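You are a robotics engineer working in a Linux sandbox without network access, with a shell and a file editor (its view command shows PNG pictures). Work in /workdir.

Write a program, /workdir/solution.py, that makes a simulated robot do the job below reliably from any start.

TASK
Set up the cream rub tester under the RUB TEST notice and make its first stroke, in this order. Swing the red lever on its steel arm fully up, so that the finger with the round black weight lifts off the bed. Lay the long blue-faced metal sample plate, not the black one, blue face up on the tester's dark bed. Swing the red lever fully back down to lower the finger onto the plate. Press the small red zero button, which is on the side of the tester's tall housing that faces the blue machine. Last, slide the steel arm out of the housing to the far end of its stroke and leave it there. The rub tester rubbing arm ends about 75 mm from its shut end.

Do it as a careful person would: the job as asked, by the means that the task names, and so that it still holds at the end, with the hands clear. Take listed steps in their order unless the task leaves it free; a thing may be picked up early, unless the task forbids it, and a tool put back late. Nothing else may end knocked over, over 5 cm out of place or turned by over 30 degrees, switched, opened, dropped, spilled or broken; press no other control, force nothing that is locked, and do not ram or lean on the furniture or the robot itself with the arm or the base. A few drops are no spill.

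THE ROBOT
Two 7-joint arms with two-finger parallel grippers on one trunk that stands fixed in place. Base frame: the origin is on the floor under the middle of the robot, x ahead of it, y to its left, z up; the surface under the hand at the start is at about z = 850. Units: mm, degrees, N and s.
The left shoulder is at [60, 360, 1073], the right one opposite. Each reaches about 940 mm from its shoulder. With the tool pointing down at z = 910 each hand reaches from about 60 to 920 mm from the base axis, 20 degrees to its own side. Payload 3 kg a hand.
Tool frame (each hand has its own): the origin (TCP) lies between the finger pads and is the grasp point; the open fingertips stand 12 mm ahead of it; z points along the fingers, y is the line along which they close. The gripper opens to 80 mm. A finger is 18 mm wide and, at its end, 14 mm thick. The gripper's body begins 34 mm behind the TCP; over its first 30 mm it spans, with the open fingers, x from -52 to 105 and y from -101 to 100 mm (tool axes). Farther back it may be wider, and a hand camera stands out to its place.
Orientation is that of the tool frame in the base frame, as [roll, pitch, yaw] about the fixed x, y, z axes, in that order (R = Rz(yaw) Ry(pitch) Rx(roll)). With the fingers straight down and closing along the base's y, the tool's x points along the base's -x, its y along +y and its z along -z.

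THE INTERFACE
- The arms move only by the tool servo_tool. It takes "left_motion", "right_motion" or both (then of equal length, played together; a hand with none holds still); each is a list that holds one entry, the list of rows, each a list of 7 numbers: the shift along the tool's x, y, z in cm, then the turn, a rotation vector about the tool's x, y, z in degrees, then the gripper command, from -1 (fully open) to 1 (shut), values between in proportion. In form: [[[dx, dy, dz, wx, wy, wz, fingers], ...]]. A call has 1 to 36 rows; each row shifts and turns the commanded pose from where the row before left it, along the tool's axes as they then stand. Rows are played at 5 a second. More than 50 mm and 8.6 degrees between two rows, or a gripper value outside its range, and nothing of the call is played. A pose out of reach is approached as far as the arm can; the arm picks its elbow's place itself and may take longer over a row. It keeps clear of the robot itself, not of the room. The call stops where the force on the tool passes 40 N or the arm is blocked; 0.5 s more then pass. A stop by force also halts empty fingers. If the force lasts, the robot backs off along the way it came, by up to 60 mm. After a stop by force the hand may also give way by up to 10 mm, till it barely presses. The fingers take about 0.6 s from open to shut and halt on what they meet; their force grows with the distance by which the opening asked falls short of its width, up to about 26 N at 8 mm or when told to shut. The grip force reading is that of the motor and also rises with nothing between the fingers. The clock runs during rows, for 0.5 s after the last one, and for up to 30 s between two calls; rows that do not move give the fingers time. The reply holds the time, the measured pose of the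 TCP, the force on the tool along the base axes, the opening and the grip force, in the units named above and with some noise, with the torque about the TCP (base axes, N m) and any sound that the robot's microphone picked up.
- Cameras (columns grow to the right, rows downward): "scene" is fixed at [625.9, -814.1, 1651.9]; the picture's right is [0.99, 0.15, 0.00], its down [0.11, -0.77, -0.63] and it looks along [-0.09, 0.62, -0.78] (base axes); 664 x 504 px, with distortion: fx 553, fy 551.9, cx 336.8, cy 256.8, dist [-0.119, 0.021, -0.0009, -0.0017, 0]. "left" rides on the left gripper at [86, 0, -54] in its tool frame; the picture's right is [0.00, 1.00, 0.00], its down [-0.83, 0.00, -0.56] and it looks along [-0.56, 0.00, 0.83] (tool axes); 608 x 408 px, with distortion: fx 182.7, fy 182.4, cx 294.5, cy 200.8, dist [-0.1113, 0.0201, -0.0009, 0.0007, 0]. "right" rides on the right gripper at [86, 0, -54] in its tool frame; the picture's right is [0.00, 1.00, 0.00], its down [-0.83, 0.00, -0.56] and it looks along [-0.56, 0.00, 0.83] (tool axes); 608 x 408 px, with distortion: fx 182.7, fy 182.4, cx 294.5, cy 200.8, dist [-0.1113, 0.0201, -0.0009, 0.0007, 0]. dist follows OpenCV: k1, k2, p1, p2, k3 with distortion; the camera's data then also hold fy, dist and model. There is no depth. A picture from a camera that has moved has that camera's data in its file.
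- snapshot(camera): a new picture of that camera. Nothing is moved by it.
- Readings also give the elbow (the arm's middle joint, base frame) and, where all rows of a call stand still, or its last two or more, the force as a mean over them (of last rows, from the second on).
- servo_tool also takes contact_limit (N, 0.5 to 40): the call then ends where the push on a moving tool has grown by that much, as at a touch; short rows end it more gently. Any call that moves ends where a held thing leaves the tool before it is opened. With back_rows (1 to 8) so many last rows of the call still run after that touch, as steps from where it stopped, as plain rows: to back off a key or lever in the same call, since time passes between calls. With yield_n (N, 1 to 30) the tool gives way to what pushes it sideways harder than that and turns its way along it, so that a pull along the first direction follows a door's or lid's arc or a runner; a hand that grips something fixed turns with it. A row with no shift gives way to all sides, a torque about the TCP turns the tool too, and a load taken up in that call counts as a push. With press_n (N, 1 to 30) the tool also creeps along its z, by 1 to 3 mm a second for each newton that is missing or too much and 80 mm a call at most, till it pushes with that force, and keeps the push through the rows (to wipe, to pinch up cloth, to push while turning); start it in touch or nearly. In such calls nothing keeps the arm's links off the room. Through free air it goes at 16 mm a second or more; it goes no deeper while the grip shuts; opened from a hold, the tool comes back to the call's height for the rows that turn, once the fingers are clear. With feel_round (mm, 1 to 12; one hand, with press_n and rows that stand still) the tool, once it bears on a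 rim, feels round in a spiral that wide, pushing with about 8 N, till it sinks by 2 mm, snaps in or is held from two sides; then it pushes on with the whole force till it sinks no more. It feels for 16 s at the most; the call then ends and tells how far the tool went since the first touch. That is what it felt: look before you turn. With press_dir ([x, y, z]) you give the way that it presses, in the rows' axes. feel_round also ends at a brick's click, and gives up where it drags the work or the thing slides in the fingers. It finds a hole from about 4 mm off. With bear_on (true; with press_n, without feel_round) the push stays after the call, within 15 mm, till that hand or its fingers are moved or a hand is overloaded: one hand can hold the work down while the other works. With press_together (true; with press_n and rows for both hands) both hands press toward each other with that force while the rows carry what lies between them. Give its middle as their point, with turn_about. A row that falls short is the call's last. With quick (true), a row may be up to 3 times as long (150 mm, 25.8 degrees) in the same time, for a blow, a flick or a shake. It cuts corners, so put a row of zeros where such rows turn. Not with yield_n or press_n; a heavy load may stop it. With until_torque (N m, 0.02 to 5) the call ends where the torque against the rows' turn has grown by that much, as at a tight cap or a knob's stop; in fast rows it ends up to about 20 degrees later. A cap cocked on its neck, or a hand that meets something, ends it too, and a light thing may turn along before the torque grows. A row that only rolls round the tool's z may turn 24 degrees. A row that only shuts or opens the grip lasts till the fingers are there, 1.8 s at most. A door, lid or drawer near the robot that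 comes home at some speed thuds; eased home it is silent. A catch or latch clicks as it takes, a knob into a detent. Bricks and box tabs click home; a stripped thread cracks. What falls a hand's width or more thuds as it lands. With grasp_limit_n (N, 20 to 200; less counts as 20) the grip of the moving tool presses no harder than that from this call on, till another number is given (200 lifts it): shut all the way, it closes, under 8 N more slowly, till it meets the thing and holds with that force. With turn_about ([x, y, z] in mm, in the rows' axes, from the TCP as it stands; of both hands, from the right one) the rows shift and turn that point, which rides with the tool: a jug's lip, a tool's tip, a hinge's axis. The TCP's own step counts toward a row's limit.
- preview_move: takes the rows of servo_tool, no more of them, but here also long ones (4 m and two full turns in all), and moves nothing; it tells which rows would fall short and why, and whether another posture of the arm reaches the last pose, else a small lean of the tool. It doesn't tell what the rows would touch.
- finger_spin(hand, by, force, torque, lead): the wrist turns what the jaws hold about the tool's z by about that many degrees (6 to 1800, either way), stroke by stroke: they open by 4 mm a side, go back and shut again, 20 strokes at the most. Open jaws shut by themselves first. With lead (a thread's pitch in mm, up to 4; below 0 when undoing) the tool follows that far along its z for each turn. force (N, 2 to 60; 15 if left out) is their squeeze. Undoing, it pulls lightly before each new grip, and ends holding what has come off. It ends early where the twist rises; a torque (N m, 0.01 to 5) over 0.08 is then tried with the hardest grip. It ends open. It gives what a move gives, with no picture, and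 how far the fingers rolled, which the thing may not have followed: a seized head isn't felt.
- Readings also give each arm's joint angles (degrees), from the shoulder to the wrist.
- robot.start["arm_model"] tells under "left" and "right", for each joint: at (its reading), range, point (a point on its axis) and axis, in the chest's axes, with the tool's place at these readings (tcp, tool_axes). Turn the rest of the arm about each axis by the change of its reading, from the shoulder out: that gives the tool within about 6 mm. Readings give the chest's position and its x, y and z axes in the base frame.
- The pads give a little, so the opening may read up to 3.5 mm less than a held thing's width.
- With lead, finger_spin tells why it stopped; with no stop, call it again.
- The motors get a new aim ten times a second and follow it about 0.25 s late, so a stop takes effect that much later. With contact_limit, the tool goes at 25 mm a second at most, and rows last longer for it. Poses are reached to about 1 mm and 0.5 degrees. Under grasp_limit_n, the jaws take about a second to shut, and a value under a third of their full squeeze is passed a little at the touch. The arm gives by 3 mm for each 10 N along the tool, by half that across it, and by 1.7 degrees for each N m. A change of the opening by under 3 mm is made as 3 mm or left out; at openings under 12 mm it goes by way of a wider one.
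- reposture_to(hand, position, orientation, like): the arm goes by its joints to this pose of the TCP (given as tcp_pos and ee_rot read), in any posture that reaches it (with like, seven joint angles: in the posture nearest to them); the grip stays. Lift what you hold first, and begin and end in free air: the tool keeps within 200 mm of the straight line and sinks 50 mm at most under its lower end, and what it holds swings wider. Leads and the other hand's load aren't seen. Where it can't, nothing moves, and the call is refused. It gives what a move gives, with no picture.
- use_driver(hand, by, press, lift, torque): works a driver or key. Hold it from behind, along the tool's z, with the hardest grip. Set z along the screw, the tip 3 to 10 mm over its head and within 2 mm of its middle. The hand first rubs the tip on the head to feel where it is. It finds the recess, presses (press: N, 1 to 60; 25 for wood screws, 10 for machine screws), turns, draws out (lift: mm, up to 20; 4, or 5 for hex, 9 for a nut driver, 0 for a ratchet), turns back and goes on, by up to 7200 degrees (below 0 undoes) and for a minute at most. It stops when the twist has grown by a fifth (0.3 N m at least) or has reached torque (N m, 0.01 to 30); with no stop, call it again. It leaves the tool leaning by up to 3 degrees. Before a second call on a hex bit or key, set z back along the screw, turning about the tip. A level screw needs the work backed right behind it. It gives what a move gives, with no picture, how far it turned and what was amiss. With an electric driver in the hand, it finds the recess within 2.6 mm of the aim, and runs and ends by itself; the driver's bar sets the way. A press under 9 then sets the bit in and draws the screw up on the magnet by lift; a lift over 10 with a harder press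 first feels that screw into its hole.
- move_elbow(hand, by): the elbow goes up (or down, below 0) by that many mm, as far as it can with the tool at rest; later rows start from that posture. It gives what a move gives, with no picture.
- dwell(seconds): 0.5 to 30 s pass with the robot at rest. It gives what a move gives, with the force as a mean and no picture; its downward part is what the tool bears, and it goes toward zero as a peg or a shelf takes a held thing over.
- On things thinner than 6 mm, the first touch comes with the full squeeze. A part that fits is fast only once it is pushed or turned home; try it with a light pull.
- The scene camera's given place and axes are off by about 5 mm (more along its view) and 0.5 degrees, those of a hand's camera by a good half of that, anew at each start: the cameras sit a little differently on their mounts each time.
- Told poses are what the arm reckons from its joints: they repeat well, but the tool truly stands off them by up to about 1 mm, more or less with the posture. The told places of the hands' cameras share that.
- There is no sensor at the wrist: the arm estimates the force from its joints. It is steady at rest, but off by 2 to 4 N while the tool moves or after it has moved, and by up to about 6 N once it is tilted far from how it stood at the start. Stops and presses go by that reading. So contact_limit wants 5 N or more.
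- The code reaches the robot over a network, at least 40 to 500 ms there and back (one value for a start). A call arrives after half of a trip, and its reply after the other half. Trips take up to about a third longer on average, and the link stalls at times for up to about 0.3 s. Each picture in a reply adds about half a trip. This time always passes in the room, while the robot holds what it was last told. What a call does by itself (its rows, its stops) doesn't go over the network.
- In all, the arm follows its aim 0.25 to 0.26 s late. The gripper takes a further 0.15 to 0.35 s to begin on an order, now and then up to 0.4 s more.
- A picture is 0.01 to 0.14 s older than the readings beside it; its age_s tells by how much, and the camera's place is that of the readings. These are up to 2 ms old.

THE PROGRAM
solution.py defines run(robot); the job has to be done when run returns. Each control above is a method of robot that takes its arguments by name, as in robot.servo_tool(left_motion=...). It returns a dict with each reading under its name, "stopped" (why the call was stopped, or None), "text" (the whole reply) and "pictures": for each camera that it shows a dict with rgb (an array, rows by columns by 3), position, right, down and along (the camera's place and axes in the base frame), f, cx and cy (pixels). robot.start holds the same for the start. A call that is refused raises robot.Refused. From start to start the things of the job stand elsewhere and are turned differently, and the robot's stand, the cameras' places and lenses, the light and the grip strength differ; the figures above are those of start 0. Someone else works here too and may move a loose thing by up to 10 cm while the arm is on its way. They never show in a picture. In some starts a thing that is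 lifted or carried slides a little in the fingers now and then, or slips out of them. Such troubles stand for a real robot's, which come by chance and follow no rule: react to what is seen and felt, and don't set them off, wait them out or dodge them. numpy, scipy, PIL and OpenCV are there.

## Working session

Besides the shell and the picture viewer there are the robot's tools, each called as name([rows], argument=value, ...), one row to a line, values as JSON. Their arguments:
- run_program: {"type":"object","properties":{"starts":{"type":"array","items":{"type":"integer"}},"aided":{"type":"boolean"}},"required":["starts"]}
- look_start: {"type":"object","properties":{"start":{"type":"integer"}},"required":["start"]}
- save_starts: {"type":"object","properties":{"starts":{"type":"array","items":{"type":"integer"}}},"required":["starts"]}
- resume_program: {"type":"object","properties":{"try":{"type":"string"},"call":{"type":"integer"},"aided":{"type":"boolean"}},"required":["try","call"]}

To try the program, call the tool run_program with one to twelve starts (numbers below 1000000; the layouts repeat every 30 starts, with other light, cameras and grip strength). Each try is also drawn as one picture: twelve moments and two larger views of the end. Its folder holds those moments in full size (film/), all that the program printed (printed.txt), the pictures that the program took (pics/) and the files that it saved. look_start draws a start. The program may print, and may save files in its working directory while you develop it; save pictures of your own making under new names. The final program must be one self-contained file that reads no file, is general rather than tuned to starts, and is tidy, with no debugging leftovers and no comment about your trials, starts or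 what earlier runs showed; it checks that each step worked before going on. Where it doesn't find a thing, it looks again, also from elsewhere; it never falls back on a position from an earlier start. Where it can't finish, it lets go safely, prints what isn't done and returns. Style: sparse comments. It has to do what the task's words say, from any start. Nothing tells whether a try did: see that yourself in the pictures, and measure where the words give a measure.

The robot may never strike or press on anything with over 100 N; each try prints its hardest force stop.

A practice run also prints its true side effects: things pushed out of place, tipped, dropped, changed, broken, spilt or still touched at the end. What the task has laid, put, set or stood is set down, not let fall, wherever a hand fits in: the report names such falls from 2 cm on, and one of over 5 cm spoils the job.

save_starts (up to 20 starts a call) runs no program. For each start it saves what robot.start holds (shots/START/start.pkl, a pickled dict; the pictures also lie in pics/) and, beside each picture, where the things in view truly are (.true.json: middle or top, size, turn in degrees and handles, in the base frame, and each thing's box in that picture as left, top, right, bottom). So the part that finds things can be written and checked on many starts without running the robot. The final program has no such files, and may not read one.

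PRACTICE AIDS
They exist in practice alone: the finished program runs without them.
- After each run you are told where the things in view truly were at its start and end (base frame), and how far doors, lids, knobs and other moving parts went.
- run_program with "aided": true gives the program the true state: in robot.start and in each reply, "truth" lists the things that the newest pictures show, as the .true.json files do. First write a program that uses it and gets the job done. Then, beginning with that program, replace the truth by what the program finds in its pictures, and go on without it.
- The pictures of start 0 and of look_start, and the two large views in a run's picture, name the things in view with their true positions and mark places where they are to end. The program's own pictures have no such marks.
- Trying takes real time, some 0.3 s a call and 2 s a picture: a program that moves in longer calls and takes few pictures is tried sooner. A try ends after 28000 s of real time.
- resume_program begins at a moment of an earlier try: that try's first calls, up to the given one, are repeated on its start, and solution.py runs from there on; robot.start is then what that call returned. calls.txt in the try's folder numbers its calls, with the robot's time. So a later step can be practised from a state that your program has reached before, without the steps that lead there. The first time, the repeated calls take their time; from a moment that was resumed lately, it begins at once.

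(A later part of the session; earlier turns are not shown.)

```bash
cd /workdir && cat p2_vision.py
```

```text
def small_move(values):
    return Pose(values[:3], Rotation.from_rotvec(np.radians(values[3:6])).as_matrix())


def flat(x, y, yaw, z=0.0):
    return Pose((x, y, z), rot('z', yaw))


def patch(xs, ys, z, step=12.0):
    axes = [np.linspace(a, b, int((b - a) / step) + 1) for a, b in (xs, ys)]
    return np.array(np.meshgrid(*axes, [z])).reshape(3, -1).T


def ramp(values, low, high):
    return np.clip((values - low) / (high - low), 0, 1)


class View:
    """A picture, its colour maps and its camera; mount corrects the camera's told place."""

    def __init__(self, picture, mount=STILL, shades=()):
        self.shades = list(shades)
        axes = np.array([picture[name] for name in ('right', 'down', 'along')], float).T
        self.told = Pose(picture['position'], Rotation.from_matrix(axes).as_matrix())
        self.pose = self.told @ mount
        self.lens = np.array([[picture['f'], 0, picture['cx']], [0, picture.get('fy', picture['f']), picture['cy']], [0, 0, 1]])
        self.dist = np.array(picture.get('dist', np.zeros(5)), float)
        rgb = np.asarray(picture['rgb'], np.float32)
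        r, g, b = np.moveaxis(np.log(cv2.GaussianBlur(rgb, (0, 0), 0.8) + 6), 2, 0)
        red, blue = r - g - np.median(r - g), b - g - np.median(b - g)
        light, warm = rgb.mean(axis=2), rgb[..., :2].mean(axis=2)
        self.maps = {
            'warm': warm,
            'hot': cv2.GaussianBlur(rgb[..., 0] - rgb[..., 1], (0, 0), 0.6),
            'cold': cv2.GaussianBlur(2.5 * (rgb[..., 2] - warm), (0, 0), 0.9),
            'beige': ramp(-blue, 0.035, 0.08) * ramp(-blue, 0.36, 0.26) * ramp(red, 0.24, 0.16) * ramp(light, 50, 80),
            'dark': ramp(light / np.median(light), 0.85, 0.6) * ramp(np.abs(blue), 0.25, 0.15),
            'red': ramp(red + np.minimum(blue, 0), 0.25, 0.55),
            'blue': ramp(blue, 0.14, 0.32) * ramp(blue + 1.2 * red, -0.05, 0.05),
        }

    def pixels(self, points):
        x, y, z = np.moveaxis(self.pose.inv()(points), -1, 0)
        ahead = z > 0.35 * np.hypot(x, y)
        x, y = x / np.where(ahead, z, 1e9), y / np.where(ahead, z, 1e9)
        k1, k2, p1, p2, k3 = self.dist
        r = x * x + y * y
        radial = 1 + r * (k1 + r * (k2 + r * k3))
        u = x * radial + 2 * p1 * x * y + p2 * (r + 2 * x * x)
        v = y * radial + 2 * p2 * x * y + p1 * (r + 2 * y * y)
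        return np.where(ahead[..., None], np.stack([u, v], -1) * self.lens.diagonal()[:2] + self.lens[:2, 2], -99)

    def sample(self, name, points, outside=0.0):
        u, v = np.moveaxis(self.pixels(points), -1, 0)
        return map_coordinates(self.maps[name], [v, u], order=1, cval=outside)


def hidden(eye, points, boxes):
    """Which points the boxes hide from the eye."""
    way = eye - points[:, None]
    way = np.where(np.abs(way) < 1e-6, 1e-6, way)
    a, b = (boxes[:, 0] - points[:, None]) / way, (boxes[:, 1] - points[:, None]) / way
    enter, leave = np.minimum(a, b).max(axis=2), np.maximum(a, b).min(axis=2)
    return np.any((enter < leave) & (leave > 0) & (enter < 1), axis=1)


TESTER_COLOURS = [
    ('beige', 1.0, np.vstack([patch((-52, -40), (-180, 90), BED, 10), patch((40, 52), (-180, 90), BED, 10)])),
    ('beige', -0.6, patch((-28, 28), (-20, 72), BED)),
    ('dark', 0.4, patch((-28, 28), (-20, 72), BED)),
    ('beige', 0.7, np.vstack([patch((-32, -22), (-298, -212), 1010, 10), patch((20, 30), (-298, -212), 1010, 10)])),
    ('beige', -1.0, np.vstack([patch((-110, -85), (-180, 120), BENCH, 24), patch((-60, 60), (120, 150), BENCH, 24)])),
    ('red', 0.8, patch((-21, -15), (-158, -98), 938, 6)),
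    ('dark', 0.4, patch((-14, 14), (-74, -46), 984, 9)),
    ('dark', 0.3, patch((-118, -70), (-259, -251), 908, 8)),
]


def match(colours, views, centre, reach, step, yaws):
    """The level pose round a centre at which a thing's colours fit the views best, and its score."""
    size = max(np.linalg.norm(points[:, :2], axis=1).max() for _, _, points in colours)
    margin, count = int(size / step) + 2, int(2 * reach / step) + 1
    ticks = (np.arange(count + 2 * margin) - margin) * step - reach
    x, y = np.meshgrid(centre[0] + ticks, centre[1] + ticks, indexing='ij')
    layers = []
    for colour, weight, points in colours:
        plane = np.dstack([x, y, np.full_like(x, centre[2] + points[0, 2])])
        layer = sum(view.sample(colour, plane) for view in views) * weight / len(points) / len(views)
        layers.append(cv2.GaussianBlur(layer.astype(np.float32), (0, 0), 0.7))
    best = -np.inf, None
    for yaw in yaws:
        score = np.zeros((count, count), np.float32)
        for layer, (_, _, points) in zip(layers, colours):
            for i, j, _ in np.round(flat(0, 0, yaw)(points) / step).astype(int) + margin:
                score += layer[i:i + count, j:j + count]
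        i, j = np.unravel_index(score.argmax(), score.shape)
        if score[i, j] > best[0]:
            best = float(score[i, j]), flat(x[i + margin, 0], y[0, j + margin], yaw, centre[2])
    return best


def outline(xs, ys, z, rise, step):
    """Points on a rectangle's sides, their outward normals and the sign of the step in light going out."""
    sides = [(patch((x, x), (ys[0] + 4, ys[1] - 4), z, step), (n, 0, 0)) for x, n in zip(xs, (-1, 1))]
    sides += [(patch((xs[0] + 4, xs[1] - 4), (y, y), z, step / 2), (0, n, 0)) for y, n in zip(ys, (-1, 1))]
    return np.vstack([np.c_[points, np.tile((*normal, rise), (len(points), 1))] for points, normal in sides])


TESTER_EDGES = 'warm', np.vstack([outline((-35, 35), (-100, 79.3), BED, 1, 7), outline((-12.4, 11.6), (-283.7, -224.2), 1011.8, -1, 5)])
TESTER_SHADES = np.array([
    [(-40, -310, 881), (40, -200, 1005)],
    [(-26, -200, 924), (12, -46, 946)],
    [(-26, -165, 930), (-10, -93, 990)],
    [(-28, -88, 944), (28, -32, 1008)],
    [(-8, -68, 881), (8, -52, 944)],
], float)


def finger_boxes(gap):
    boxes = np.array([[(-11, -1, -12), (11, 16, TIP + 1)], [(-12, 2, -36), (12, 30, -12)]]) + (0, gap / 2, 0)
    return np.vstack([boxes, np.sort(boxes * (1, -1, 1), axis=1), [[(-24, -103, -105), (24, 103, -33)]]])


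def find_edges(view, pose, edges, reach, shades):
    """Where the picture shows the edges: their rows, sight lines in the camera's frame and mm per pixel."""
    colour, edges = edges
    points, normals = pose(edges[:, :3]), edges[:, 3:6] @ pose.R.T
    scale = 1 / np.maximum(np.linalg.norm(view.pixels(points + normals) - view.pixels(points), axis=1), 1e-3)
    steps = np.arange(-reach - 3, reach + 3.01, 0.2)
    lines = points[:, None] + (scale[:, None] * steps)[..., None] * normals[:, None]
    profile = np.nan_to_num(view.sample(colour, lines, np.nan), nan=1e6)
    slope = 5 * edges[:, 6:] * gaussian_filter1d(profile, 4, axis=1, order=1)[:, 15:-15]
    peak = np.argmax(slope * (1 - 0.4 * (steps[15:-15] / reach) ** 2), axis=1)
    rows = np.arange(len(edges))
    good = (slope[rows, peak] > 5) & (profile.max(axis=1) < 1e3) & (peak > 0) & (peak < slope.shape[1] - 1) & (scale < 4)
    visible = np.ones(len(edges), bool)
    for frame, boxes in shades + view.shades:
        visible &= ~hidden(frame.inv()(view.pose.p), frame.inv()(points), boxes)
    good &= visible
    return edges[good], view.pose.inv()(lines[rows, peak + 15][good]), scale[good], visible.sum()


def fit_edges(views, edges, pose, freedom, reaches, shades, calibrate=False):
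    """Moves a thing, within its freedom (mm, degrees), till its edges lie on those in the views.

    Returns the pose, the cameras' mount and the share of the visible edge that was matched."""
    loose = 1.0 if calibrate else 0.0
    spread = np.r_[freedom, 0.6, loose * np.repeat([3, 0.3] + [0.5, 0.08] * len(views), 3)]
    free, x = spread > 0, np.zeros(np.count_nonzero(spread))
    cameras = [view.told if calibrate else view.pose for view in views]

    def unpack(x):
        values = np.zeros(len(spread))
        values[free] = x * spread[free]
        mount, *errors = [small_move(v) for v in values[7:].reshape(-1, 6)]
        return pose @ small_move(values), values[6], mount, [c @ mount @ e for c, e in zip(cameras, errors)]

    def misses(x):
        thing, bias, _, places = unpack(x)
        parts = []
        for camera, (rows, sights, scale, _) in zip(places, found):
            camera = thing.inv() @ camera
            way = sights @ camera.R.T
            hit = camera.p + way * ((rows[:, 2] - camera.p[2]) / way[:, 2])[:, None]
            parts.append(np.sum((hit - rows[:, :3]) * rows[:, 3:6], axis=1) / scale - bias * rows[:, 6])
        return np.concatenate(parts)

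    for reach in reaches:
        thing, _, mount, places = unpack(x)
        for view, camera in zip(views, places):
            view.pose = camera
        found = [find_edges(view, thing, edges, reach, shades) for view in views]
        soft = reach / 5
        x = least_squares(lambda x: np.r_[np.arctan(misses(x) / soft) * soft / 0.5, x], x, max_nfev=30).x
    thing, bias, mount, _ = unpack(x)
    return thing, mount, np.sum(np.abs(misses(x)) < 1) / max(sum(f[3] for f in found), 30)


PLATE_COLOURS = [
    ('blue', 1.0, patch((-70, 70), (-18, 18), 0, 9)),
    ('blue', -0.7, np.vstack([patch((-76, 76), (y, y), 0, 8) for y in (-31, 31)])),
    ('blue', -0.5, np.vstack([patch((x, x), (-20, 20), 0, 8) for x in (-84, 84)])),
]
PLATE_EDGES = 'cold', outline((-74.6, 74.6), (-23.9, 23.9), 0, -1, 6)
PLATE_POINTS = shell((-80, -27.5, -7), (80, 27.5, 0), 10.0)
LEVER_RIMS = np.array([rot('y', turn) @ (6.5, y, 0) for y in (-65, 5) for turn in range(0, 360, 20)])


def over_bed(plate):
    return abs(plate.p[0]) < 58 and abs(plate.p[1]) < 98


def find_plate(view, frame, centre, reach):
    """The pose of the plate's blue face in the tester's frame, level or leaning, or None."""
    tries = [match(PLATE_COLOURS, [view], frame((*centre, z + PLATE[2])), reach, 4, range(0, 180, 3))
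             for z in (BENCH, (BENCH + BED) / 2, BED)]
    score, pose = max(tries, key=lambda found: found[0])
    if score < 0.5:
        return None
    shades = [(frame, TESTER_SHADES)]
    pose, _, share = fit_edges([view], PLATE_EDGES, pose, (10, 10, 10, 10, 6, 3), (12, 8, 4, 2.5), shades)
    plate, eye = frame.inv() @ pose, frame.inv()(view.pose.p)
    log('plate', round(score, 2), round(share, 2), plate.p, round(plate.yaw, 1), 'tilt', round(plate.tilt, 1))
    if share < 0.8 or not BENCH - 25 < plate.p[2] < BED + 30:
        return None
    if plate.tilt > 5 and distance(plate(PLATE_POINTS), TESTER).min() < 15:
        return plate
    height = (BED if over_bed(plate) else BENCH) + PLATE[2]
    x, y, _ = eye + (plate.p - eye) * (height - eye[2]) / (plate.p[2] - eye[2])
    pose, _, share = fit_edges([view], PLATE_EDGES, frame @ flat(x, y, plate.yaw, height), (6, 6, 1, 0, 0, 3), (5, 2.5), shades)
    log(' level', round(share, 2), (frame.inv() @ pose).p, round((frame.inv() @ pose).yaw, 1))
    return (frame.inv() @ pose).at_height(height) if share > 0.7 else None


def find_lever(view, frame):
    """The lever's angle and the steel arm's travel, from the red outline; None if it is not in sight."""
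    low, fine = np.array([-190.0, 905.0]), 2
    y, z = np.meshgrid(low[0] + np.arange(210 * fine) / fine, low[1] + np.arange(115 * fine) / fine)
    plane = frame(np.dstack([np.full_like(y, PIVOT[0]), y, z]))
    red, hot = view.sample('red', plane) > 0.5, view.sample('hot', plane)
    if red.sum() < 300 * fine ** 2:
        return None
    red = ramp(hot / np.percentile(hot[red], 75), 0.4, 0.7)
    eye = frame.inv()(view.pose.p)

    def overlap(state):
        angle, travel, rise = state
        way = Pose(PIVOT + (0, travel, rise), rot('x', -angle))(LEVER_RIMS) - eye
        hit = eye[1:] + way[:, 1:] * (PIVOT[0] - eye[0]) / way[:, :1]
        hull = cv2.convexHull(np.round((hit - low) * fine * 16).astype(np.int32))
        inside = cv2.fillConvexPoly(np.zeros(red.shape, np.uint8), hull, 1, shift=4) > 0
        return 2 * red[inside].sum() / (inside.sum() + red.sum()) - 2e-4 * rise ** 2

    state = max(((angle, travel, 0.0) for angle in range(0, 55, 5) for travel in range(0, 90, 5)), key=overlap)
    for step in (2, 2, 1, 1, 0.5, 0.5, 0.25):
        state = max(state + step * np.array(list(product((0, -1, 1), repeat=3))), key=overlap)
    log('lever', round(overlap(state), 2), state)
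    return state[:2] if overlap(state) > 0.7 else None
```

```bash
cd /workdir && cat p3_motion.py
```

```text
def ahead(lean, yaw=0.0):
    return rot('z', yaw) @ rot('y', -lean)


ACROSS = down(-90)
HOOK, HOOK_GAP, HOOK_END = ahead(48, -7) @ down(-68), 70.0, 28.0
PRESS = rot('x', 38) @ ahead(45) @ down(-78)
SLIDE = Pose((-7, -112, 944), rot('x', 15) @ ACROSS)
LEVER_VIEW, BED_VIEW = Pose((-50, -110, 1075), down()), Pose((-30, 10, 1060), ACROSS)
SURVEY = [BED_VIEW, Pose((-40, -140, 1090), down(55)), LEVER_VIEW]
BENCH_VIEWS = [Pose((-130, 60, 1080), down()), Pose((-215, 250, 1060), down(20)), BED_VIEW, Pose((-130, -180, 1080), down())]
OPEN_SPOT = np.array([-165.0, 110.0])
LOW, HIGH = BENCH + PLATE[2] + 15, BED + PLATE[2] + 7
LAID, BESIDE = flat(0, 0, 90, BED + PLATE[2]), flat(-120, 0, 90, LOW)
HOVER, GRASP_GAP = 965.0, 72.0


def on_lever(angle, radius, across=0.0):
    return PIVOT + rot('x', -angle) @ (0, -radius, across)


def hook_pose(angle):
    """The lower finger's pad lies under the lever, its tip just short of the steel arm."""
    pad = np.array([(x, -HOOK_GAP / 2, z) for x in (-9, 9) for z in np.linspace(-8, TIP, 41)]) @ HOOK.T
    x = -12.5 - pad[:, 0].max()
    pad = pad[pad[:, 0] + x > -23]
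    p = on_lever(angle, 58, -5) - pad[np.argmax(pad[:, 2])]
    return Pose((x, p[1], p[2]), HOOK)


def pinch_pose(angle):
    """The fingertips hold the lever's end by its sides; near the top they turn with it, which eases the pull."""
    lean = np.interp(angle, (28, 43, LEVER_UP + 6), (0, 8, -8))
    p = on_lever(min(angle, LEVER_UP), 60) + 0.7 * max(angle - LEVER_UP, 0) * UP
    return Pose(p, rot('x', lean) @ ACROSS).back(6.5)


def push_pose(angle):
    """The far finger's tip stands on the lever, just short of the steel arm."""
    p = on_lever(angle, 55, 6)
    return Pose((-28.5 - OPEN / 2, p[1] + 9, p[2] + TIP), ACROSS)


def button_pose():
    """A corner of the far finger touches the middle of the button."""
    tip = np.array([(x, OPEN / 2 + y, TIP) for x in (-9, 9) for y in (0, 14)]) @ PRESS.T
    return Pose(BUTTON - tip[np.argmax(tip[:, 1])], PRESS)


def grasp_pose(plate, offset):
    """The fingertips reach the plate's underside, offset from its middle toward the hand's camera."""
    return plate @ Pose((offset, 0, TIP - PLATE[2]), down(180))


class Workplace:
    """Sight and free motion; poses are in the tester's frame."""

    def __init__(self, robot):
        self.robot = robot
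        self.arms = [Arm(robot, 'right'), Arm(robot, 'left')]
        self.frame = None
        self.working = None

    def local(self, arm):
        return self.frame.inv() @ arm.pose

    def aim(self, arm):
        return self.frame.inv() @ arm.aim

    def force(self, arm):
        return self.frame.R.T @ arm.read('force')

    def move(self, arm, *goals, **options):
        return arm.move(*(self.frame @ goal for goal in goals), **options)

    def picture(self, camera):
        return self.robot.snapshot(camera=camera)['pictures'][camera]

    def look(self, arm):
        return View(self.picture(arm.side), arm.mount, [(arm.pose, finger_boxes(arm.gap))])

    def room(self, arm, pose, q, gap):
        """Least distance of the hand, its load and the links from the fixed things."""
        boxes = np.vstack([FURNITURE, TESTER])
        centres, radii = arm.chain.spheres(q)
        points = hand_points(gap)
        if arm.load:
            points = np.vstack([points, arm.load(PLATE_POINTS)])
        return min((distance(self.frame.inv()(centres), boxes) - radii).min(), distance(pose(points), boxes).min())

    def posture(self, arm, goal):
        """Joints with which the arm reaches a pose, or None."""
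        q = arm.joints
        for pose in arm.path(arm.pose, [self.frame @ goal], 150, 40):
            q, miss = arm.chain.inverse(pose, q)
        points = arm.chain.forward(q)[1]
        return q if miss < 1 and np.linalg.norm(points[5] - points[0]) < 713 else None

    def twist(self, arm, *poses):
        return np.ptp([arm.swing_and_twist(self.frame @ pose)[1] for pose in poses])

    def room_at(self, arm, goal, gap=GRASP_GAP):
        q = self.posture(arm, goal)
        return -np.inf if q is None else self.room(arm, goal, q, gap)

    def best_route(self, arm, routes, enough):
        """The first route with enough room, else the roomiest."""
        best, chosen = -np.inf, None
        for route in routes:
            q, rooms = arm.joints, []
            for pose in arm.path(arm.pose, [self.frame @ goal for goal in route], 25, 10):
                q, miss = arm.chain.inverse(pose, q)
                rooms.append(self.room(arm, self.frame.inv() @ pose, q, arm.gap if arm.load else arm.opening) - max(0.0, miss - 3))
            if min(rooms) > best + 2:
                best, chosen = min(rooms), route
            if best > min(enough, rooms[-1] - 2):
                break
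        log('route', arm.side, np.round(chosen[-1].p), len(chosen), 'room', round(best))
        return chosen, best

    def travel(self, arm, goal, opening=OPEN):
        """Takes the empty hand to a pose by a route that keeps clear of the fixed things."""
        start = self.local(arm)
        height = max(start.p[2], goal.p[2], 1090)
        routes = [[goal], [start.at_height(height), goal.at_height(height), goal]]
        for back in (-170, -260):
            away = [pose.at_height(height) + (min(0, back - pose.p[0]), 0, 0) for pose in (start, goal)]
            routes += [[away[0], goal], [*away, goal], [start.at_height(height), *away, goal.at_height(height), goal]]
        arm.opening = opening
        self.move(arm, *self.best_route(arm, routes, 25)[0], mm=35)
        return self.settle(arm, goal)

    def settle(self, arm, goal):
        """Corrects what a free move left over."""
        for _ in range(3):
            shift, turn = self.local(arm).apart(goal)
            if shift < 1.5 and turn < 1:
                return True
            log('settle', round(shift, 1), round(turn, 1), arm.joints.round(), arm.reply['stopped'])
            arm.aim = arm.pose
            self.move(arm, goal, mm=20)
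        return self.local(arm).apart(goal)[0] < 3

    def park(self, arm):
        shoulder = arm.chain.points[0]
        for angle, radius in ((30 if arm.sign > 0 else 5, 310), (-20, 340), (-45, 420)):
            goal = self.frame.inv() @ Pose(shoulder + rot('z', arm.sign * angle) @ (radius, 0, 130), down())
            if self.room_at(arm, goal) > 50:
                self.travel(arm, goal)
                return

    def take_over(self, arm):
        """Parks the other arm before this one works."""
        if arm is not self.working:
            self.park(next(other for other in self.arms if other is not arm))
            self.working = arm
        return arm

    def arm_for(self, *goals):
        """An arm that reaches all the poses, the one at work if it can; else None."""
        for arm in sorted(self.arms, key=lambda arm: arm is not self.working):
            if all(self.posture(arm, goal) is not None for goal in goals):
                return self.take_over(arm)
        return None
```

```bash
cd /workdir && cat p4_job.py; cat dev.py
```

```text
def seated(plate):
    return abs(plate.p[0]) < 6 and abs(plate.p[1]) < 3.5 and abs(wrap(plate.yaw - 90, 180)) < 3 and plate.tilt < 3


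class Job(Workplace):
    def __init__(self, robot):
        super().__init__(robot)
        self.main = None

    def find_tester(self):
        pictures = self.robot.start['pictures'].values()
        for turn in (30, -60, 30, None):
            score, frame = match(TESTER_COLOURS, [View(p) for p in pictures], (500, 0, 0), 900, 7, range(-180, 180, 4))
            log('tester', round(score, 2), frame.p, frame.yaw)
            if score > 1.4:
                self.frame = frame
                return self.measure_tester()
            for arm in self.arms if turn else ():
                home = arm.chain.points[0] + (330, 0, 150)
                arm.move(Pose((arm.aim.p + home) / 2, rot('z', turn) @ arm.aim.R), contact_limit=12)
            pictures = [self.picture(camera) for camera in ('scene', 'left', 'right')]
        raise Unfinished('the tester was not found')

    def measure_tester(self):
        """Fits the tester's place, and the hand camera's mount, to views from three sides."""
        arm = self.main = self.arm_for(grasp_pose(LAID, 38), hook_pose(0), SLIDE)
        if arm is None:
            raise Unfinished('neither arm reaches the tester')
        for shift in ((0, 0, 0), (-25, 15, 20)):
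            views = []
            for pose in SURVEY:
                self.travel(arm, pose + shift)
                views.append(self.look(arm))
            frame = match(TESTER_COLOURS, views, self.frame.p, 40, 2.5, self.frame.yaw + np.arange(-7, 8))[1]
            frame, mount, share = fit_edges(
                views, TESTER_EDGES, frame, (10, 10, 0, 0, 0, 3), (6, 4, 2.5), [(frame, TESTER_SHADES)], calibrate=True)
            log('survey', round(share, 2), frame.p, frame.yaw, mount.p, np.degrees(rotvec(mount.R)))
            if share > 0.65:
                self.frame, arm.mount = frame, mount
                return
        raise Unfinished('the tester could not be measured')

    def read_lever(self, travel=0.0):
        """The lever's angle and the steel arm's travel."""
        arm = self.take_over(self.main)
        for shift in ((0, 0, 0), (-30, 20, 0), (-30, -20, -15)):
            self.travel(arm, LEVER_VIEW + shift + (0, travel, 0))
            state = find_lever(self.look(arm), self.frame)
            if state is not None:
                return state[0], max(state[1], 0.0)
        raise Unfinished('the lever was not seen')

    def swing(self, arm, pose_at, angle, end, beyond, step):
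        """Leads the lever to an angle, and by up to so many degrees beyond it till its stop is felt.

        The arm gives under the load, and a sideways push would slide the steel arm, so the hand
        takes its place along the arc from its measured height."""
        way = np.sign(end - angle)
        angles = np.sort(np.linspace(angle, end + way * beyond, 40))
        heights = np.array([pose_at(a).p[2] for a in angles])
        stalls = 0
        for _ in range(24):
            height = self.local(arm).p[2]
            near = beyond > 0 and way * (end - angle) < step + 2
            rise = way * (2.5 if near else step)
            on_arc = pose_at(np.interp(height + rise, heights, angles))
            free = self.move(arm, on_arc.at_height(self.aim(arm).p[2] + rise), mm=2.5)
            angle = np.interp(self.local(arm).p[2], heights, angles)
            stalled = way * (end - angle) < 3 and (self.local(arm).p[2] - height) / rise < 0.35
            stalls = stalls + 1 if stalled else 0
            log(' swing', round(angle, 1), stalls, self.local(arm).p, self.force(arm), round(arm.gap, 1), TRUTH(arm))
            if not free or stalls == 2 or way * (angle - end) > beyond - 0.5 or np.linalg.norm(self.force(arm)) > 33:
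                break

    def hook_lever(self, arm, angle, travel):
        """Lifts the lever from below till it stands free of the steel arm."""
        under = hook_pose(angle) + (0, travel, -6)
        self.travel(arm, under + (-55, 0, 45), HOOK_GAP)
        self.move(arm, under + (-25, 0, 0))
        if self.settle(arm, under + (-25, 0, 0)) and self.move(arm, under, mm=6, contact_limit=8):
            self.swing(arm, lambda a: hook_pose(a) + (0, travel, 0), angle, HOOK_END, 0, 5)
        free = self.local(arm) + (0, -2, -6)
        self.move(arm, free, free + (-45, 0, 0), mm=8)

    def pinch_lever(self, arm, angle, travel):
        """Takes the raised lever by its sides and draws it up to its stop."""
        hold = pinch_pose(angle) + (0, travel, 0)
        self.travel(arm, hold.at_height(1040), 34)
        self.move(arm, hold + (0, 0, 22))
        if self.settle(arm, hold + (0, 0, 22)) and self.move(arm, hold, mm=5, contact_limit=8):
            arm.grip(0)
            if 8 < arm.gap < 18:
                shift = (self.local(arm).p - hold.p) * (1, 0, 1) + (0, travel, 0)
                self.swing(arm, lambda a: pinch_pose(a) + shift, min(angle, LEVER_UP - 1), LEVER_UP, 14, 4)
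                self.move(arm, self.local(arm))
            arm.grip(34)
        self.move(arm, self.local(arm).at_height(1050))

    def raise_lever(self):
        angle, travel = self.read_lever()
        for _ in range(6):
            hooked = angle < HOOK_END - 4.5
            (self.hook_lever if hooked else self.pinch_lever)(self.main, angle, travel)
            angle, travel = self.read_lever()
            if not hooked and angle > LEVER_UP - 3:
                return
        raise Unfinished('the lever did not come fully up')

    def lower_lever(self):
        arm = self.main
        angle, travel = self.read_lever()
        for _ in range(3):
            over = push_pose(angle) + (0, travel + 2, 7)
            self.travel(arm, over.at_height(1050))
            self.move(arm, over, mm=15)
            if self.settle(arm, over):
                self.swing(arm, lambda a: push_pose(a) + (0, travel - 1, 0), max(angle, 5), 0, 7, 7)
            off = self.local(arm) + (0, -1, 5)
            self.move(arm, off, off.at_height(1050))
            angle, travel = self.read_lever()
            if angle < 3:
                return
        raise Unfinished('the lever did not come fully down')

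    def sight_plate(self, view, centre=(-60, 80), reach=480):
        return find_plate(view, self.frame, centre, reach)

    def seek_plate(self):
        """Looks for the blue plate with the hand's and the room's cameras, then from other places."""
        plate = self.sight_plate(self.look(self.working)) or self.sight_plate(View(self.picture('scene')))
        for pose in BENCH_VIEWS:
            if plate is None and self.arm_for(pose):
                self.travel(self.working, pose)
                plate = self.sight_plate(self.look(self.working))
        if plate is None:
            raise Unfinished('the blue plate was not found')
        return plate

    def choose_grasp(self, plate):
        """The roomiest grasp with which the plate can go under the finger, or None."""
        arm, options = self.main, []
        for turn, (rank, offset) in product((0, 180), enumerate((38, 30, 50))):
            grasp = grasp_pose(plate @ flat(0, 0, turn), offset)
            lowest = grasp + (0, 0, 12 if over_bed(plate) else 0)
            room = min(self.room_at(arm, lowest), self.room_at(arm, grasp.at_height(HOVER)))
            if room > 9:
                twist = self.twist(arm, grasp, grasp_pose(LAID, offset))
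                options.append((min(room, 22) - 1.5 * rank - twist / 40, grasp))
        return max(options, key=lambda option: option[0])[1] if options else None

    def choose_drag(self, plate):
        """An arm, and the pose in which its shut fingertips stand on the plate's middle."""
        options = []
        for arm, yaw in product(self.arms, range(-180, 180, 15)):
            press = Pose(plate.p + TIP * UP, down(yaw))
            room = min(self.room_at(arm, press, 0), self.room_at(arm, press.at_height(HOVER)))
            if room > 3:
                options.append((min(room, 30) - 8 * (arm is not self.main) - abs(yaw) / 40, arm, press))
        if not options:
            raise Unfinished('no hand gets at the blue plate')
        return max(options, key=lambda option: option[0])[1:]

    def touch_down(self, arm, pose, margin):
        """Lowers the hand till it touches; how far above the pose that was."""
        self.move(arm, pose + margin * UP, mm=15)
        self.settle(arm, pose + margin * UP)
        self.move(arm, pose + -5 * UP, mm=2, contact_limit=6)
        log('touch', self.local(arm).p - pose.p, self.force(arm))
        return self.local(arm).p[2] - pose.p[2]

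    def drag_plate(self, arm, plate, press):
        """Draws the plate over the bench into the open."""
        arm.grip(0)
        if self.touch_down(arm, press, 22) > -4:
            start = self.local(arm)
            arm.load = start.inv() @ plate
            ends = [start + (*(share * (OPEN_SPOT - plate.p[:2])), 0) for share in (1, 0.6, 0.3)]
            end = next((end for end in ends if self.posture(arm, end) is not None), ends[-1])
            routes = [[Pose((x, *start.p[1:]), start.R), end] for x in (end.p[0], -200)] + [[end]]
            routes += [[start + (0, y, 0), end + (0, y, 0)] for y in (-15, 15)]
            self.move(arm, *self.best_route(arm, routes, 8)[0], mm=8, press_n=8)
            log('dragged', self.local(arm).p, self.force(arm))
        arm.load, arm.aim = None, arm.pose
        self.move(arm, self.local(arm).at_height(HOVER), mm=15)
        arm.grip(OPEN)

    def holds_plate(self, arm):
        return abs(arm.gap - PLATE[1]) < 4

    def check_load(self, arm):
        """Measures the plate's pose in the fingers; False if it is gone or has slid too far."""
        if not self.holds_plate(arm):
            log('load gone', arm.gap)
            return False
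        pose, _, share = fit_edges(
            [self.look(arm)], PLATE_EDGES, arm.pose @ arm.load, (8, 1, 3, 2, 5, 1), (22, 10, 4, 2.5), [])
        arm.load = arm.pose.inv() @ pose
        log('load', round(share, 2), arm.load.p, np.degrees(rotvec(arm.load.R @ down(180))), round(arm.gap, 1))
        return share > 0.6 and arm.load.p[0] < -24 and arm.load.tilt > 172

    def pick_plate(self, arm, plate, grasp):
        if self.touch_down(arm, grasp, 11) > 3.5:
            return False
        self.move(arm, self.local(arm) + 0.7 * UP)
        arm.grip(0)
        if not self.holds_plate(arm):
            return False
        arm.load = self.local(arm).inv() @ Pose(plate.p, grasp.R @ down(180))
        self.move(arm, self.aim(arm) + ((HIGH if over_bed(plate) else LOW) - plate.p[2]) * UP, mm=6)
        return self.check_load(arm)

    def carry_plate(self, arm):
        """Carries the plate just above the bench to the bed's side; False if it did not get there."""
        start = self.aim(arm) @ arm.load
        routes = []
        for x, y in (OPEN_SPOT, (-185, 40), (-210, 190)):
            turn = [flat(x, y, plate.yaw, LOW) for plate in (start, BESIDE)]
            routes += [[*turn, BESIDE], [flat(min(x, -200), start.p[1], start.yaw, LOW), *turn, BESIDE]]
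        routes = [[plate @ arm.load.inv() for plate in route] for route in [[BESIDE]] + routes]
        route, room = self.best_route(arm, routes, 14)
        return room > 0 and self.move(arm, *route, mm=20, degrees=6) and self.check_load(arm)

    def put_plate(self, arm):
        """Slips the plate in from the side, under the raised finger, and lowers it between the stops."""
        def bring(plate, **options):
            return self.move(arm, plate @ arm.load.inv(), **options)

        if not over_bed(self.local(arm) @ arm.load):
            if not self.carry_plate(arm):
                return
            bring(BESIDE.at_height(HIGH), mm=10)
        if bring(LAID.at_height(HIGH), mm=5, contact_limit=8):
            if self.check_load(arm):
                bring(LAID.at_height(HIGH))
                bring(LAID + -4 * UP, mm=2, contact_limit=6)
                log('put', (self.local(arm) @ arm.load).p, self.force(arm))
                arm.load = None
        elif self.holds_plate(arm):
            bring(BESIDE.at_height(HIGH), mm=10)

    def let_go(self, arm):
        """Sets down whatever the hand holds and lifts the open hand."""
        if arm.load and self.holds_plate(arm):
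            self.move(arm, self.local(arm).at_height(BENCH + TIP - 4), mm=3, contact_limit=6)
        arm.load = None
        arm.grip(max(GRASP_GAP, arm.opening))
        here = self.local(arm)
        self.move(arm, here.at_height(max(here.p[2], HOVER)), mm=15)

    def advance_plate(self, plate):
        """Takes the plate a stage nearer its place; returns where it was last seen from close by, or None."""
        leans = plate.tilt > 3
        grasp = None if leans else self.choose_grasp(plate)
        arm, pose = (self.main, grasp) if grasp else self.choose_drag(plate)
        log('grasp' if grasp else 'drag', arm.side, pose.p, round(pose.yaw))
        self.travel(self.take_over(arm), pose.at_height(HOVER), GRASP_GAP)
        seen = self.sight_plate(self.look(arm), plate.p[:2], 130)
        if seen is None or seated(seen):
            return seen
        turn = wrap(seen.yaw - plate.yaw, 180)
        if np.linalg.norm(seen.p - plate.p) > 6 or abs(turn) > 3 or (seen.tilt > 3) != leans:
            return seen
        pose = Pose(seen.p, rot('z', turn)) @ (pose + -plate.p)
        if not grasp:
            self.drag_plate(arm, seen, pose)
            return None
        if self.pick_plate(arm, seen, pose):
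            self.put_plate(arm)
        self.let_go(arm)
        self.travel(arm, BED_VIEW)
        return self.sight_plate(self.look(arm))

    def lay_plate(self):
        plate = None
        for _ in range(20):
            plate = self.advance_plate(plate or self.seek_plate())
            if plate and seated(plate):
                return
        raise Unfinished('the plate could not be laid on the bed')

    def press_button(self):
        touch = button_pose()
        before = touch + (0, -15, 0)
        arm = self.arm_for(touch, touch + (-30, -45, 60))
        if arm is None:
            raise Unfinished('neither arm reaches the zero button')
        self.travel(arm, touch + (-30, -45, 60))
        for shift in ((0, 0, 0), (0, 0, 3), (0, 0, -3)):
            self.move(arm, before + shift, mm=15)
            self.settle(arm, before + shift)
            pressed = False
            for depth in np.arange(2, 18, 2.5):
                home = pressed
                free = self.move(arm, touch + shift + (0, depth, 0), mm=4)
                log(' press', depth, self.local(arm).p - touch.p, self.force(arm), arm.reply.get('heard'), TRUTH(arm))
                pressed = pressed or 'click' in str(arm.reply.get('heard'))
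                if home or not free or -self.force(arm)[1] > 31:
                    break
            self.move(arm, before, mm=8)
            if pressed:
                break
        self.move(arm, touch + (-30, -45, 60))
        if not pressed:
            raise Unfinished('the zero button did not click')

    def make_stroke(self):
        arm = self.main
        angle, travel = self.read_lever()
        for _ in range(3):
            hold = SLIDE + (0, travel, 0)
            over = hold.back(30)
            self.travel(arm, hold.back(60).at_height(1050), 60)
            self.move(arm, over, mm=20)
            if self.settle(arm, over) and self.move(arm, hold, mm=5, contact_limit=8):
                arm.grip(0)
                log('slide grip', arm.gap, self.force(arm))
                if abs(arm.gap - 34) < 6:
                    self.move(arm, SLIDE + (0, STROKE, 0), mm=5, contact_limit=25)
                    log('slid', self.local(arm).p, self.force(arm), arm.reply['stopped'], TRUTH(arm))
                arm.grip(60)
            off = self.local(arm).back(60)
            self.move(arm, off, off.at_height(1060), mm=20)
            angle, travel = self.read_lever(STROKE / 2)
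            if abs(travel - STROKE) < 4:
                break
        else:
            raise Unfinished('the steel arm did not reach the end of its stroke')
        if angle > 4:
            raise Unfinished('the lever did not stay down')


def run(robot):
    job = Job(robot)
    steps = [
        ('find the tester', job.find_tester),
        ('swing the lever up', job.raise_lever),
        ('lay the blue plate on the bed', job.lay_plate),
        ('swing the lever down', job.lower_lever),
        ('press the zero button', job.press_button),
        ('slide the steel arm out', job.make_stroke),
    ]
    for index, (_, step) in enumerate(steps):
        log('==', _, job.arms[0].reply['time_s'], job.arms[1].reply['time_s'])
        try:
            step()
        except (Unfinished, robot.Refused) as reason:
            print(f'Stopped: {reason}. Not done:', '; '.join(name for name, _ in steps[index:]))
            if job.working:
                job.let_go(job.working)
            return
    job.park(job.working)
    print('Done.')


import pickle as _pickle
_LOG = open('log.txt', 'w')
np.set_printoptions(suppress=True, precision=1, linewidth=200)
def log(*a): print(*a, file=_LOG, flush=True)
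def TRUTH(arm):
    return [t.get('now') for t in arm.reply.get('truth', []) if any(k in t['name'] for k in ('tester lift lever', 'rubbing', 'tester zero'))]
_look, _count = Workplace.look, [0]
def _saving_look(self, arm):
    r = self.robot.snapshot(camera=arm.side)
    _count[0] += 1
    _pickle.dump({'pic': r['pictures'][arm.side], 'tool': (arm.pose.p, arm.pose.R), 'frame': (self.frame.p, self.frame.R), 'gap': arm.gap, 'truth': r.get('truth'),
                  'mount': (arm.mount.p, arm.mount.R), 'load': arm.load and (arm.load.p, arm.load.R)}, open(f'look{_count[0]:02d}.pkl', 'wb'))
    tr = [(self.frame.inv()(t['centre']), round(wrap(t['yaw'] - self.frame.yaw, 180), 1), t['tilt']) if 'plate' in t['name'] else t['now'] for t in r.get('truth') or [] if any(k in t['name'] for k in ('tester lift lever', 'rubbing', 'sample plate')) and not ('plate' in t['name'] and self.frame.inv()(t['centre'])[1] < -75)]
    log('look', _count[0], round(arm.reply['time_s']), self.local(arm).p, tr)
    return View(r['pictures'][arm.side], arm.mount, [(arm.pose, finger_boxes(arm.gap))])
Workplace.look = _saving_look
```

```bash
cd /workdir && cat t9.py tv.py sm.py lg.sh; ls runs | tail -30
```

```text
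from tv import *
exec(open('p3_motion.py').read());exec(open('p4_job.py').read())
def log(*a):pass
class R:pass
def mk(s):
    r=R();r.start=geo.load(s);j=Job(r);j.frame=truef(s);j.main=j.arms[0];return j
def info(j,arm,g,gap=72):
    q=arm.joints
    for pose in arm.path(arm.pose,[j.frame@g],150,40):q,miss=arm.chain.inverse(pose,q)
    pts=arm.chain.forward(q)[1];c,r=arm.chain.spheres(q);B=np.vstack([FURNITURE,TESTER])
    return f'miss {miss:.0f} reach {np.linalg.norm(pts[5]-pts[0]):.0f} links {(distance(j.frame.inv()(c),B)-r).min():.0f} hand {distance(g(hand_points(gap)),B).min():.0f} q {q.round()}'
if __name__=='__main__':
    j=mk(5)
    for g in (button_pose(),button_pose()+(-30,-45,60)):print(info(j,j.arms[0],g))
    j=mk(19)
    for arm in j.arms:
        for yaw in (-30,0,30,180):print(arm.side,yaw,info(j,arm,Pose((-131,353,869),down(yaw)),0))
import geo,time,pickle,sys
exec(open('p1_core.py').read());exec(open('p2_vision.py').read())
def log(*a):print(*a)
np.set_printoptions(suppress=True,precision=2,linewidth=200)
def truef(s):
    T=geo.tframe(s);return flat(T[0],T[1],np.degrees(T[2]))
def loadv(path,mount=STILL):
    d=pickle.load(open(path,'rb'))
    if 'tool' in d: tool=Pose(*d['tool']);F=Pose(*d['frame']);gap=d['gap']
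    else:
        print(d.keys());raise SystemExit
    v=View(d['pic'],mount,[(tool,finger_boxes(gap))]);v.rgb=d['pic']['rgb'];v.tool=tool;v.truth=d.get('truth');v.gap=gap
    return v,F
def draw(v,pts,col=(255,0,255),sc=2,im=None):
    from PIL import Image,ImageDraw
    if im is None:im=Image.fromarray(v.rgb).resize((v.rgb.shape[1]*sc,v.rgb.shape[0]*sc),Image.BICUBIC)
    d=ImageDraw.Draw(im)
    for u,w in (v.pixels(pts)+.5)*sc-.5:d.ellipse([u-1,w-1,u+1,w+1],fill=col)
    return im
def mstr(m):return f'{m.p} {np.degrees(rotvec(m.R))}'
import sys,glob,re
for d in sorted(glob.glob(f'/workdir/runs/{sys.argv[1]}_start*'),key=lambda d:int(d.split('start')[1])):
    L=open(d+'/log.txt').read().replace('np.float64','').splitlines()
    g=lambda p:[l for l in L if re.match(p,l)]
    num=lambda l:[float(x) for x in re.findall(r'-?\d+\.?\d*',l)]
    rooms=[num(l)[-1] for l in g('route')]
    F=[max(abs(x) for x in num(l)[5:8]) for l in g(' swing')]
    stops=[l for l in g('  stop') if 'as much as was asked' not in l]
    print(d.split('_')[1],'T',num(g('tester')[0])[0],'S',[num(l)[0] for l in g('survey')],'lev',[round(num(l)[1]) for l in g('lever')],'Fmax',max(F or [0]),'drag',len(g('drag ')),'touch',[num(l)[2] for l in g('touch')],'loads',len(g('load [01]')),'gone',len(g('load gone')),'put',[num(l)[:3] for l in g('put')],'room',min(rooms[1:] or [99]),'press',len(g(' press')),'soft',len(g('  stop'))-len(g('touch'))-len(g('put')),'hard',len(stops),'looks',len(g('look')))
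#!/bin/sh
# lg.sh start [grep pattern]
d=$(ls -d /workdir/runs/*start$1 | tail -1)
sed 's/np.float64//g; s/array//g; s/, /,/g; s/  */ /g; s/(\[/[/g; s/\])/]/g' $d/log.txt | grep -E "${2:-.}" | cut -c1-${3:-170}
002_start1
004_start0
005_start0
006_start0
007_start1
007_start20
007_start3
008_start20
009_start3
010_start0
011_start29
012_start2
012_start20
012_start3
013_start2
014_start35
014_start39
014_start44
014_start49
014_start52
014_start57
```

```bash
cd /workdir && ./lg.sh 35 '' 200 | head -220
```

```text
== find the tester 0.0 0.0
tester 2.31 [ 643. -410. 0.] 0.0
route left [-315. 925. 1203.] 2 room 12
route right [ -30. 10. 1060.] 1 room 55
look 1 9 [ -30.3 10.4 1060. ] []
route right [ -40. -140. 1090.] 1 room 54
look 2 14 [ -40. -138.8 1089.3] []
route right [ -50. -110. 1075.] 1 room 59
look 3 16 [ -49.5 -109.3 1074. ] []
survey 1.0 [ 644.9 -409.9 0. ] 0.2651732847181018 [ 4.4 -1.5 -1.2] [-0.2 0. -0.1]
== swing the lever up 16.4 6.1
route right [ -50. -110. 1075.] 1 room 59
look 4 18 [ -49.4 -109.4 1074.5] []
lever 0.95 [-1. 0. 1.5]
route right [ -54. -137. 989.] 1 room 13
 swing -1.0 0 [ 0.5 -137.5 948. ] [0.5 0.7 0.5] 69.9 []
 swing -1.0 0 [ 0.6 -136.6 949.7] [ -0.8 1.9 -10.4] 71.8 []
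 swing 0.7 0 [ 0.1 -137.2 952. ] [ -1.8 2.2 -17.6] 72.9 []
 swing 5.7 0 [ -0.2 -137.6 957.1] [ -2.2 3.6 -17.5] 72.9 []
 swing 10.5 0 [ -0.4 -137.5 961.9] [ -3.9 2. -18.4] 73.2 []
 swing 15.1 0 [ -0.3 -137.3 966.6] [ -4.2 3.2 -20. ] 73.4 []
 swing 20.2 0 [ -0.6 -136.4 971.6] [ -6.1 3.1 -20.6] 73.7 []
 swing 24.1 0 [ -0.3 -135.5 975.4] [ -6.6 1.7 -25.1] 74.2 []
 swing 28.0 0 [ -0.9 -135.1 979.1] [ -6.9 1.4 -29.6] 74.8 []
route right [ -50. -110. 1075.] 3 room 22
settle 1.5 0.2 [-46. 2. 30. 116. -1. 62. -16.] None
look 5 44 [ -49.9 -110.6 1075. ] []
lever 0.95 [25.2 -0.2 0.5]
route right [ -18. -152. 1040.] 1 room 40
 swing 25.4 0 [ -18.5 -150.9 967.5] [ 1. 0.2 -8.4] 12.4 []
 swing 25.5 0 [ -18.5 -150.9 967.6] [ 1.4 0.4 -19.7] 12.4 []
 swing 28.8 0 [ -18.5 -150.6 970.7] [ 0.8 -0.4 -24.7] 12.4 []
 swing 33.7 0 [ -18.6 -149.1 975.1] [ 2. -0.6 -26.7] 12.4 []
 swing 39.6 0 [ -18.3 -145.5 980. ] [ 3.7 -0.2 -24.3] 12.4 []
 swing 43.3 0 [ -18.5 -141.4 982.9] [ 4.9 0.4 -26.1] 12.4 []
 swing 48.3 0 [ -18.5 -138.6 986.6] [ 4.7 -1.2 -28. ] 12.4 []
 swing 58.7 0 [ -18.5 -135.7 993.8] [ 11.7 -1.2 -35.4] 12.4 []
route right [ -50. -110. 1075.] 1 room 39
look 6 67 [ -50.3 -110.5 1074. ] []
lever 0.93 [50.8 0.2 0. ]
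== lay the blue plate on the bed 66.7 6.1
look 7 67 [ -50.3 -110.5 1074. ] []
plate 0.9 1.0 [-184.2 320.3 857.1] 85.4 tilt 0.5
 level 1.0 [-184.2 320.3 857. ] 85.6
drag right [-184.2 320.3 869. ] 180
route right [-184. 320. 965.] 2 room 38
look 8 73 [-183.4 320.7 965.1] []
plate 0.97 1.0 [-183.1 313.7 857.8] 86.3 tilt 0.1
 level 1.0 [-183. 313.7 857.6] 86.2
drag right [-183. 313.7 869. ] 180
route right [-183. 314. 965.] 1 room 41
look 9 74 [-182.9 313.5 965.2] []
plate 0.95 1.0 [-183.1 313.7 857.8] 86.2 tilt 0.3
 level 1.0 [-182.9 313.6 857.5] 86.3
 stop right stopped in row 14 (right hand): the force on the tool changed by as much as was asked; the [ 0.5 -0.1 5.3] [1.8 0.3 1.1]
touch [ 0.5 -0.1 0.3] [1.8 0.3 1.1]
route right [-164. 110. 869.] 2 room 23
dragged [-162.8 110.9 869.2] [-0.6 0.2 7.7]
look 10 92 [-164.1 110.8 963.5] []
plate 0.96 1.0 [-164.6 110.6 857.5] 86.4 tilt 0.2
 level 1.0 [-164.6 110.6 857.5] 86.5
grasp right [-162.3 148.5 862. ] 86
route right [-162. 148. 965.] 1 room 51
settle 2.2 0.4 [-65. -43. 77. 144. 50. 60. 70.] None
look 11 97 [-162.9 148.4 965.2] []
plate 0.94 1.0 [-164.7 110.1 856.6] 86.3 tilt 0.4
 level 1.0 [-164.8 110.3 857.1] 86.3
 stop right stopped in row 8 (right hand): the force on the tool changed by as much as was asked; the [-0.7 -0.4 5.3] [ 2.2 -0.9 1.3]
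touch [-0.7 -0.4 0.3] [ 2.2 -0.9 1.3]
look 12 104 [-163. 148.1 878. ] []
load 0.9 [-37.5 0.3 6.4] [ 0.6 0.1 -0.2] 54.5
route right [-120. 38. 878.] 1 room 21
look 13 107 [-120.4 37.6 878.6] []
load 0.93 [-38. 0.7 6.9] [ 0.6 0.2 -0.4] 54.5
look 14 113 [ -0.7 37.8 902.3] []
load 0.94 [-38.1 0.5 5.3] [ 1.2 -0.9 0. ] 54.5
 stop right stopped in row 6 (right hand): the force on the tool changed by as much as was asked; the [ 0.2 -0.5 4.8] [-0.9 -0.3 -0.2]
put [ 0.1 -0.6 888.2] [-0.9 -0.3 -0.2]
route right [ -30. 10. 1060.] 1 room 29
settle 1.7 0.8 [-104. -36. 88. 116. 39. 71. 58.] None
look 15 121 [ -31. 9.6 1060.1] []
plate 0.92 1.0 [ 0.2 -1.1 883.8] 89.9 tilt 0.6
 level 1.0 [ -0.1 -0.4 886.8] 89.9
== swing the lever down 120.9 6.1
route right [ -50. -110. 1075.] 1 room 49
look 16 125 [ -50.2 -110. 1076.2] []
lever 0.94 [50. -0.5 1. ]
route right [ -68. -118. 1050.] 1 room 37
settle 1.6 0.3 [-118. -34. 93. 122. 39. 62. 45.] None
 swing 50.0 0 [ -67.2 -120.9 994.4] [0.4 2. 1.9] 79.4 []
 swing 47.1 0 [ -67.3 -123.8 992.4] [-6. 15. 14.9] 78.3 []
 swing 38.9 0 [ -67.2 -128.8 987.2] [-4.4 8.5 18.9] 78.3 []
 swing 30.4 0 [ -67.3 -133.9 981. ] [-4.4 6.6 19.2] 78.6 []
 swing 21.8 0 [ -67.1 -138.7 974. ] [-5.5 7. 19.1] 78.3 []
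 swing 13.8 0 [ -67.3 -141.7 966.9] [-4.8 6.2 20. ] 78.6 []
 swing 5.3 0 [ -67.3 -144.2 959.1] [-4.8 4.6 19.7] 78.6 []
 swing 2.9 0 [ -67.3 -144.6 956.8] [-4.9 4.8 19.3] 78.6 []
 swing 0.4 0 [ -67.4 -145.2 954.4] [-4.5 5. 18.1] 78.3 []
 swing -1.0 0 [ -67.3 -145.2 953. ] [-4.9 5.9 21.4] 78.3 []
 swing -1.4 1 [ -67.2 -145.3 952.7] [-6. 6.9 25.3] 78.3 []
 swing -1.7 2 [ -67.3 -145.2 952.4] [-7.9 8.5 32. ] 78.0 []
route right [ -50. -110. 1075.] 1 room 44
look 17 149 [ -48.9 -110. 1075.5] []
lever 0.95 [-0.2 0. 0.2]
== press the zero button 148.8 6.1
```

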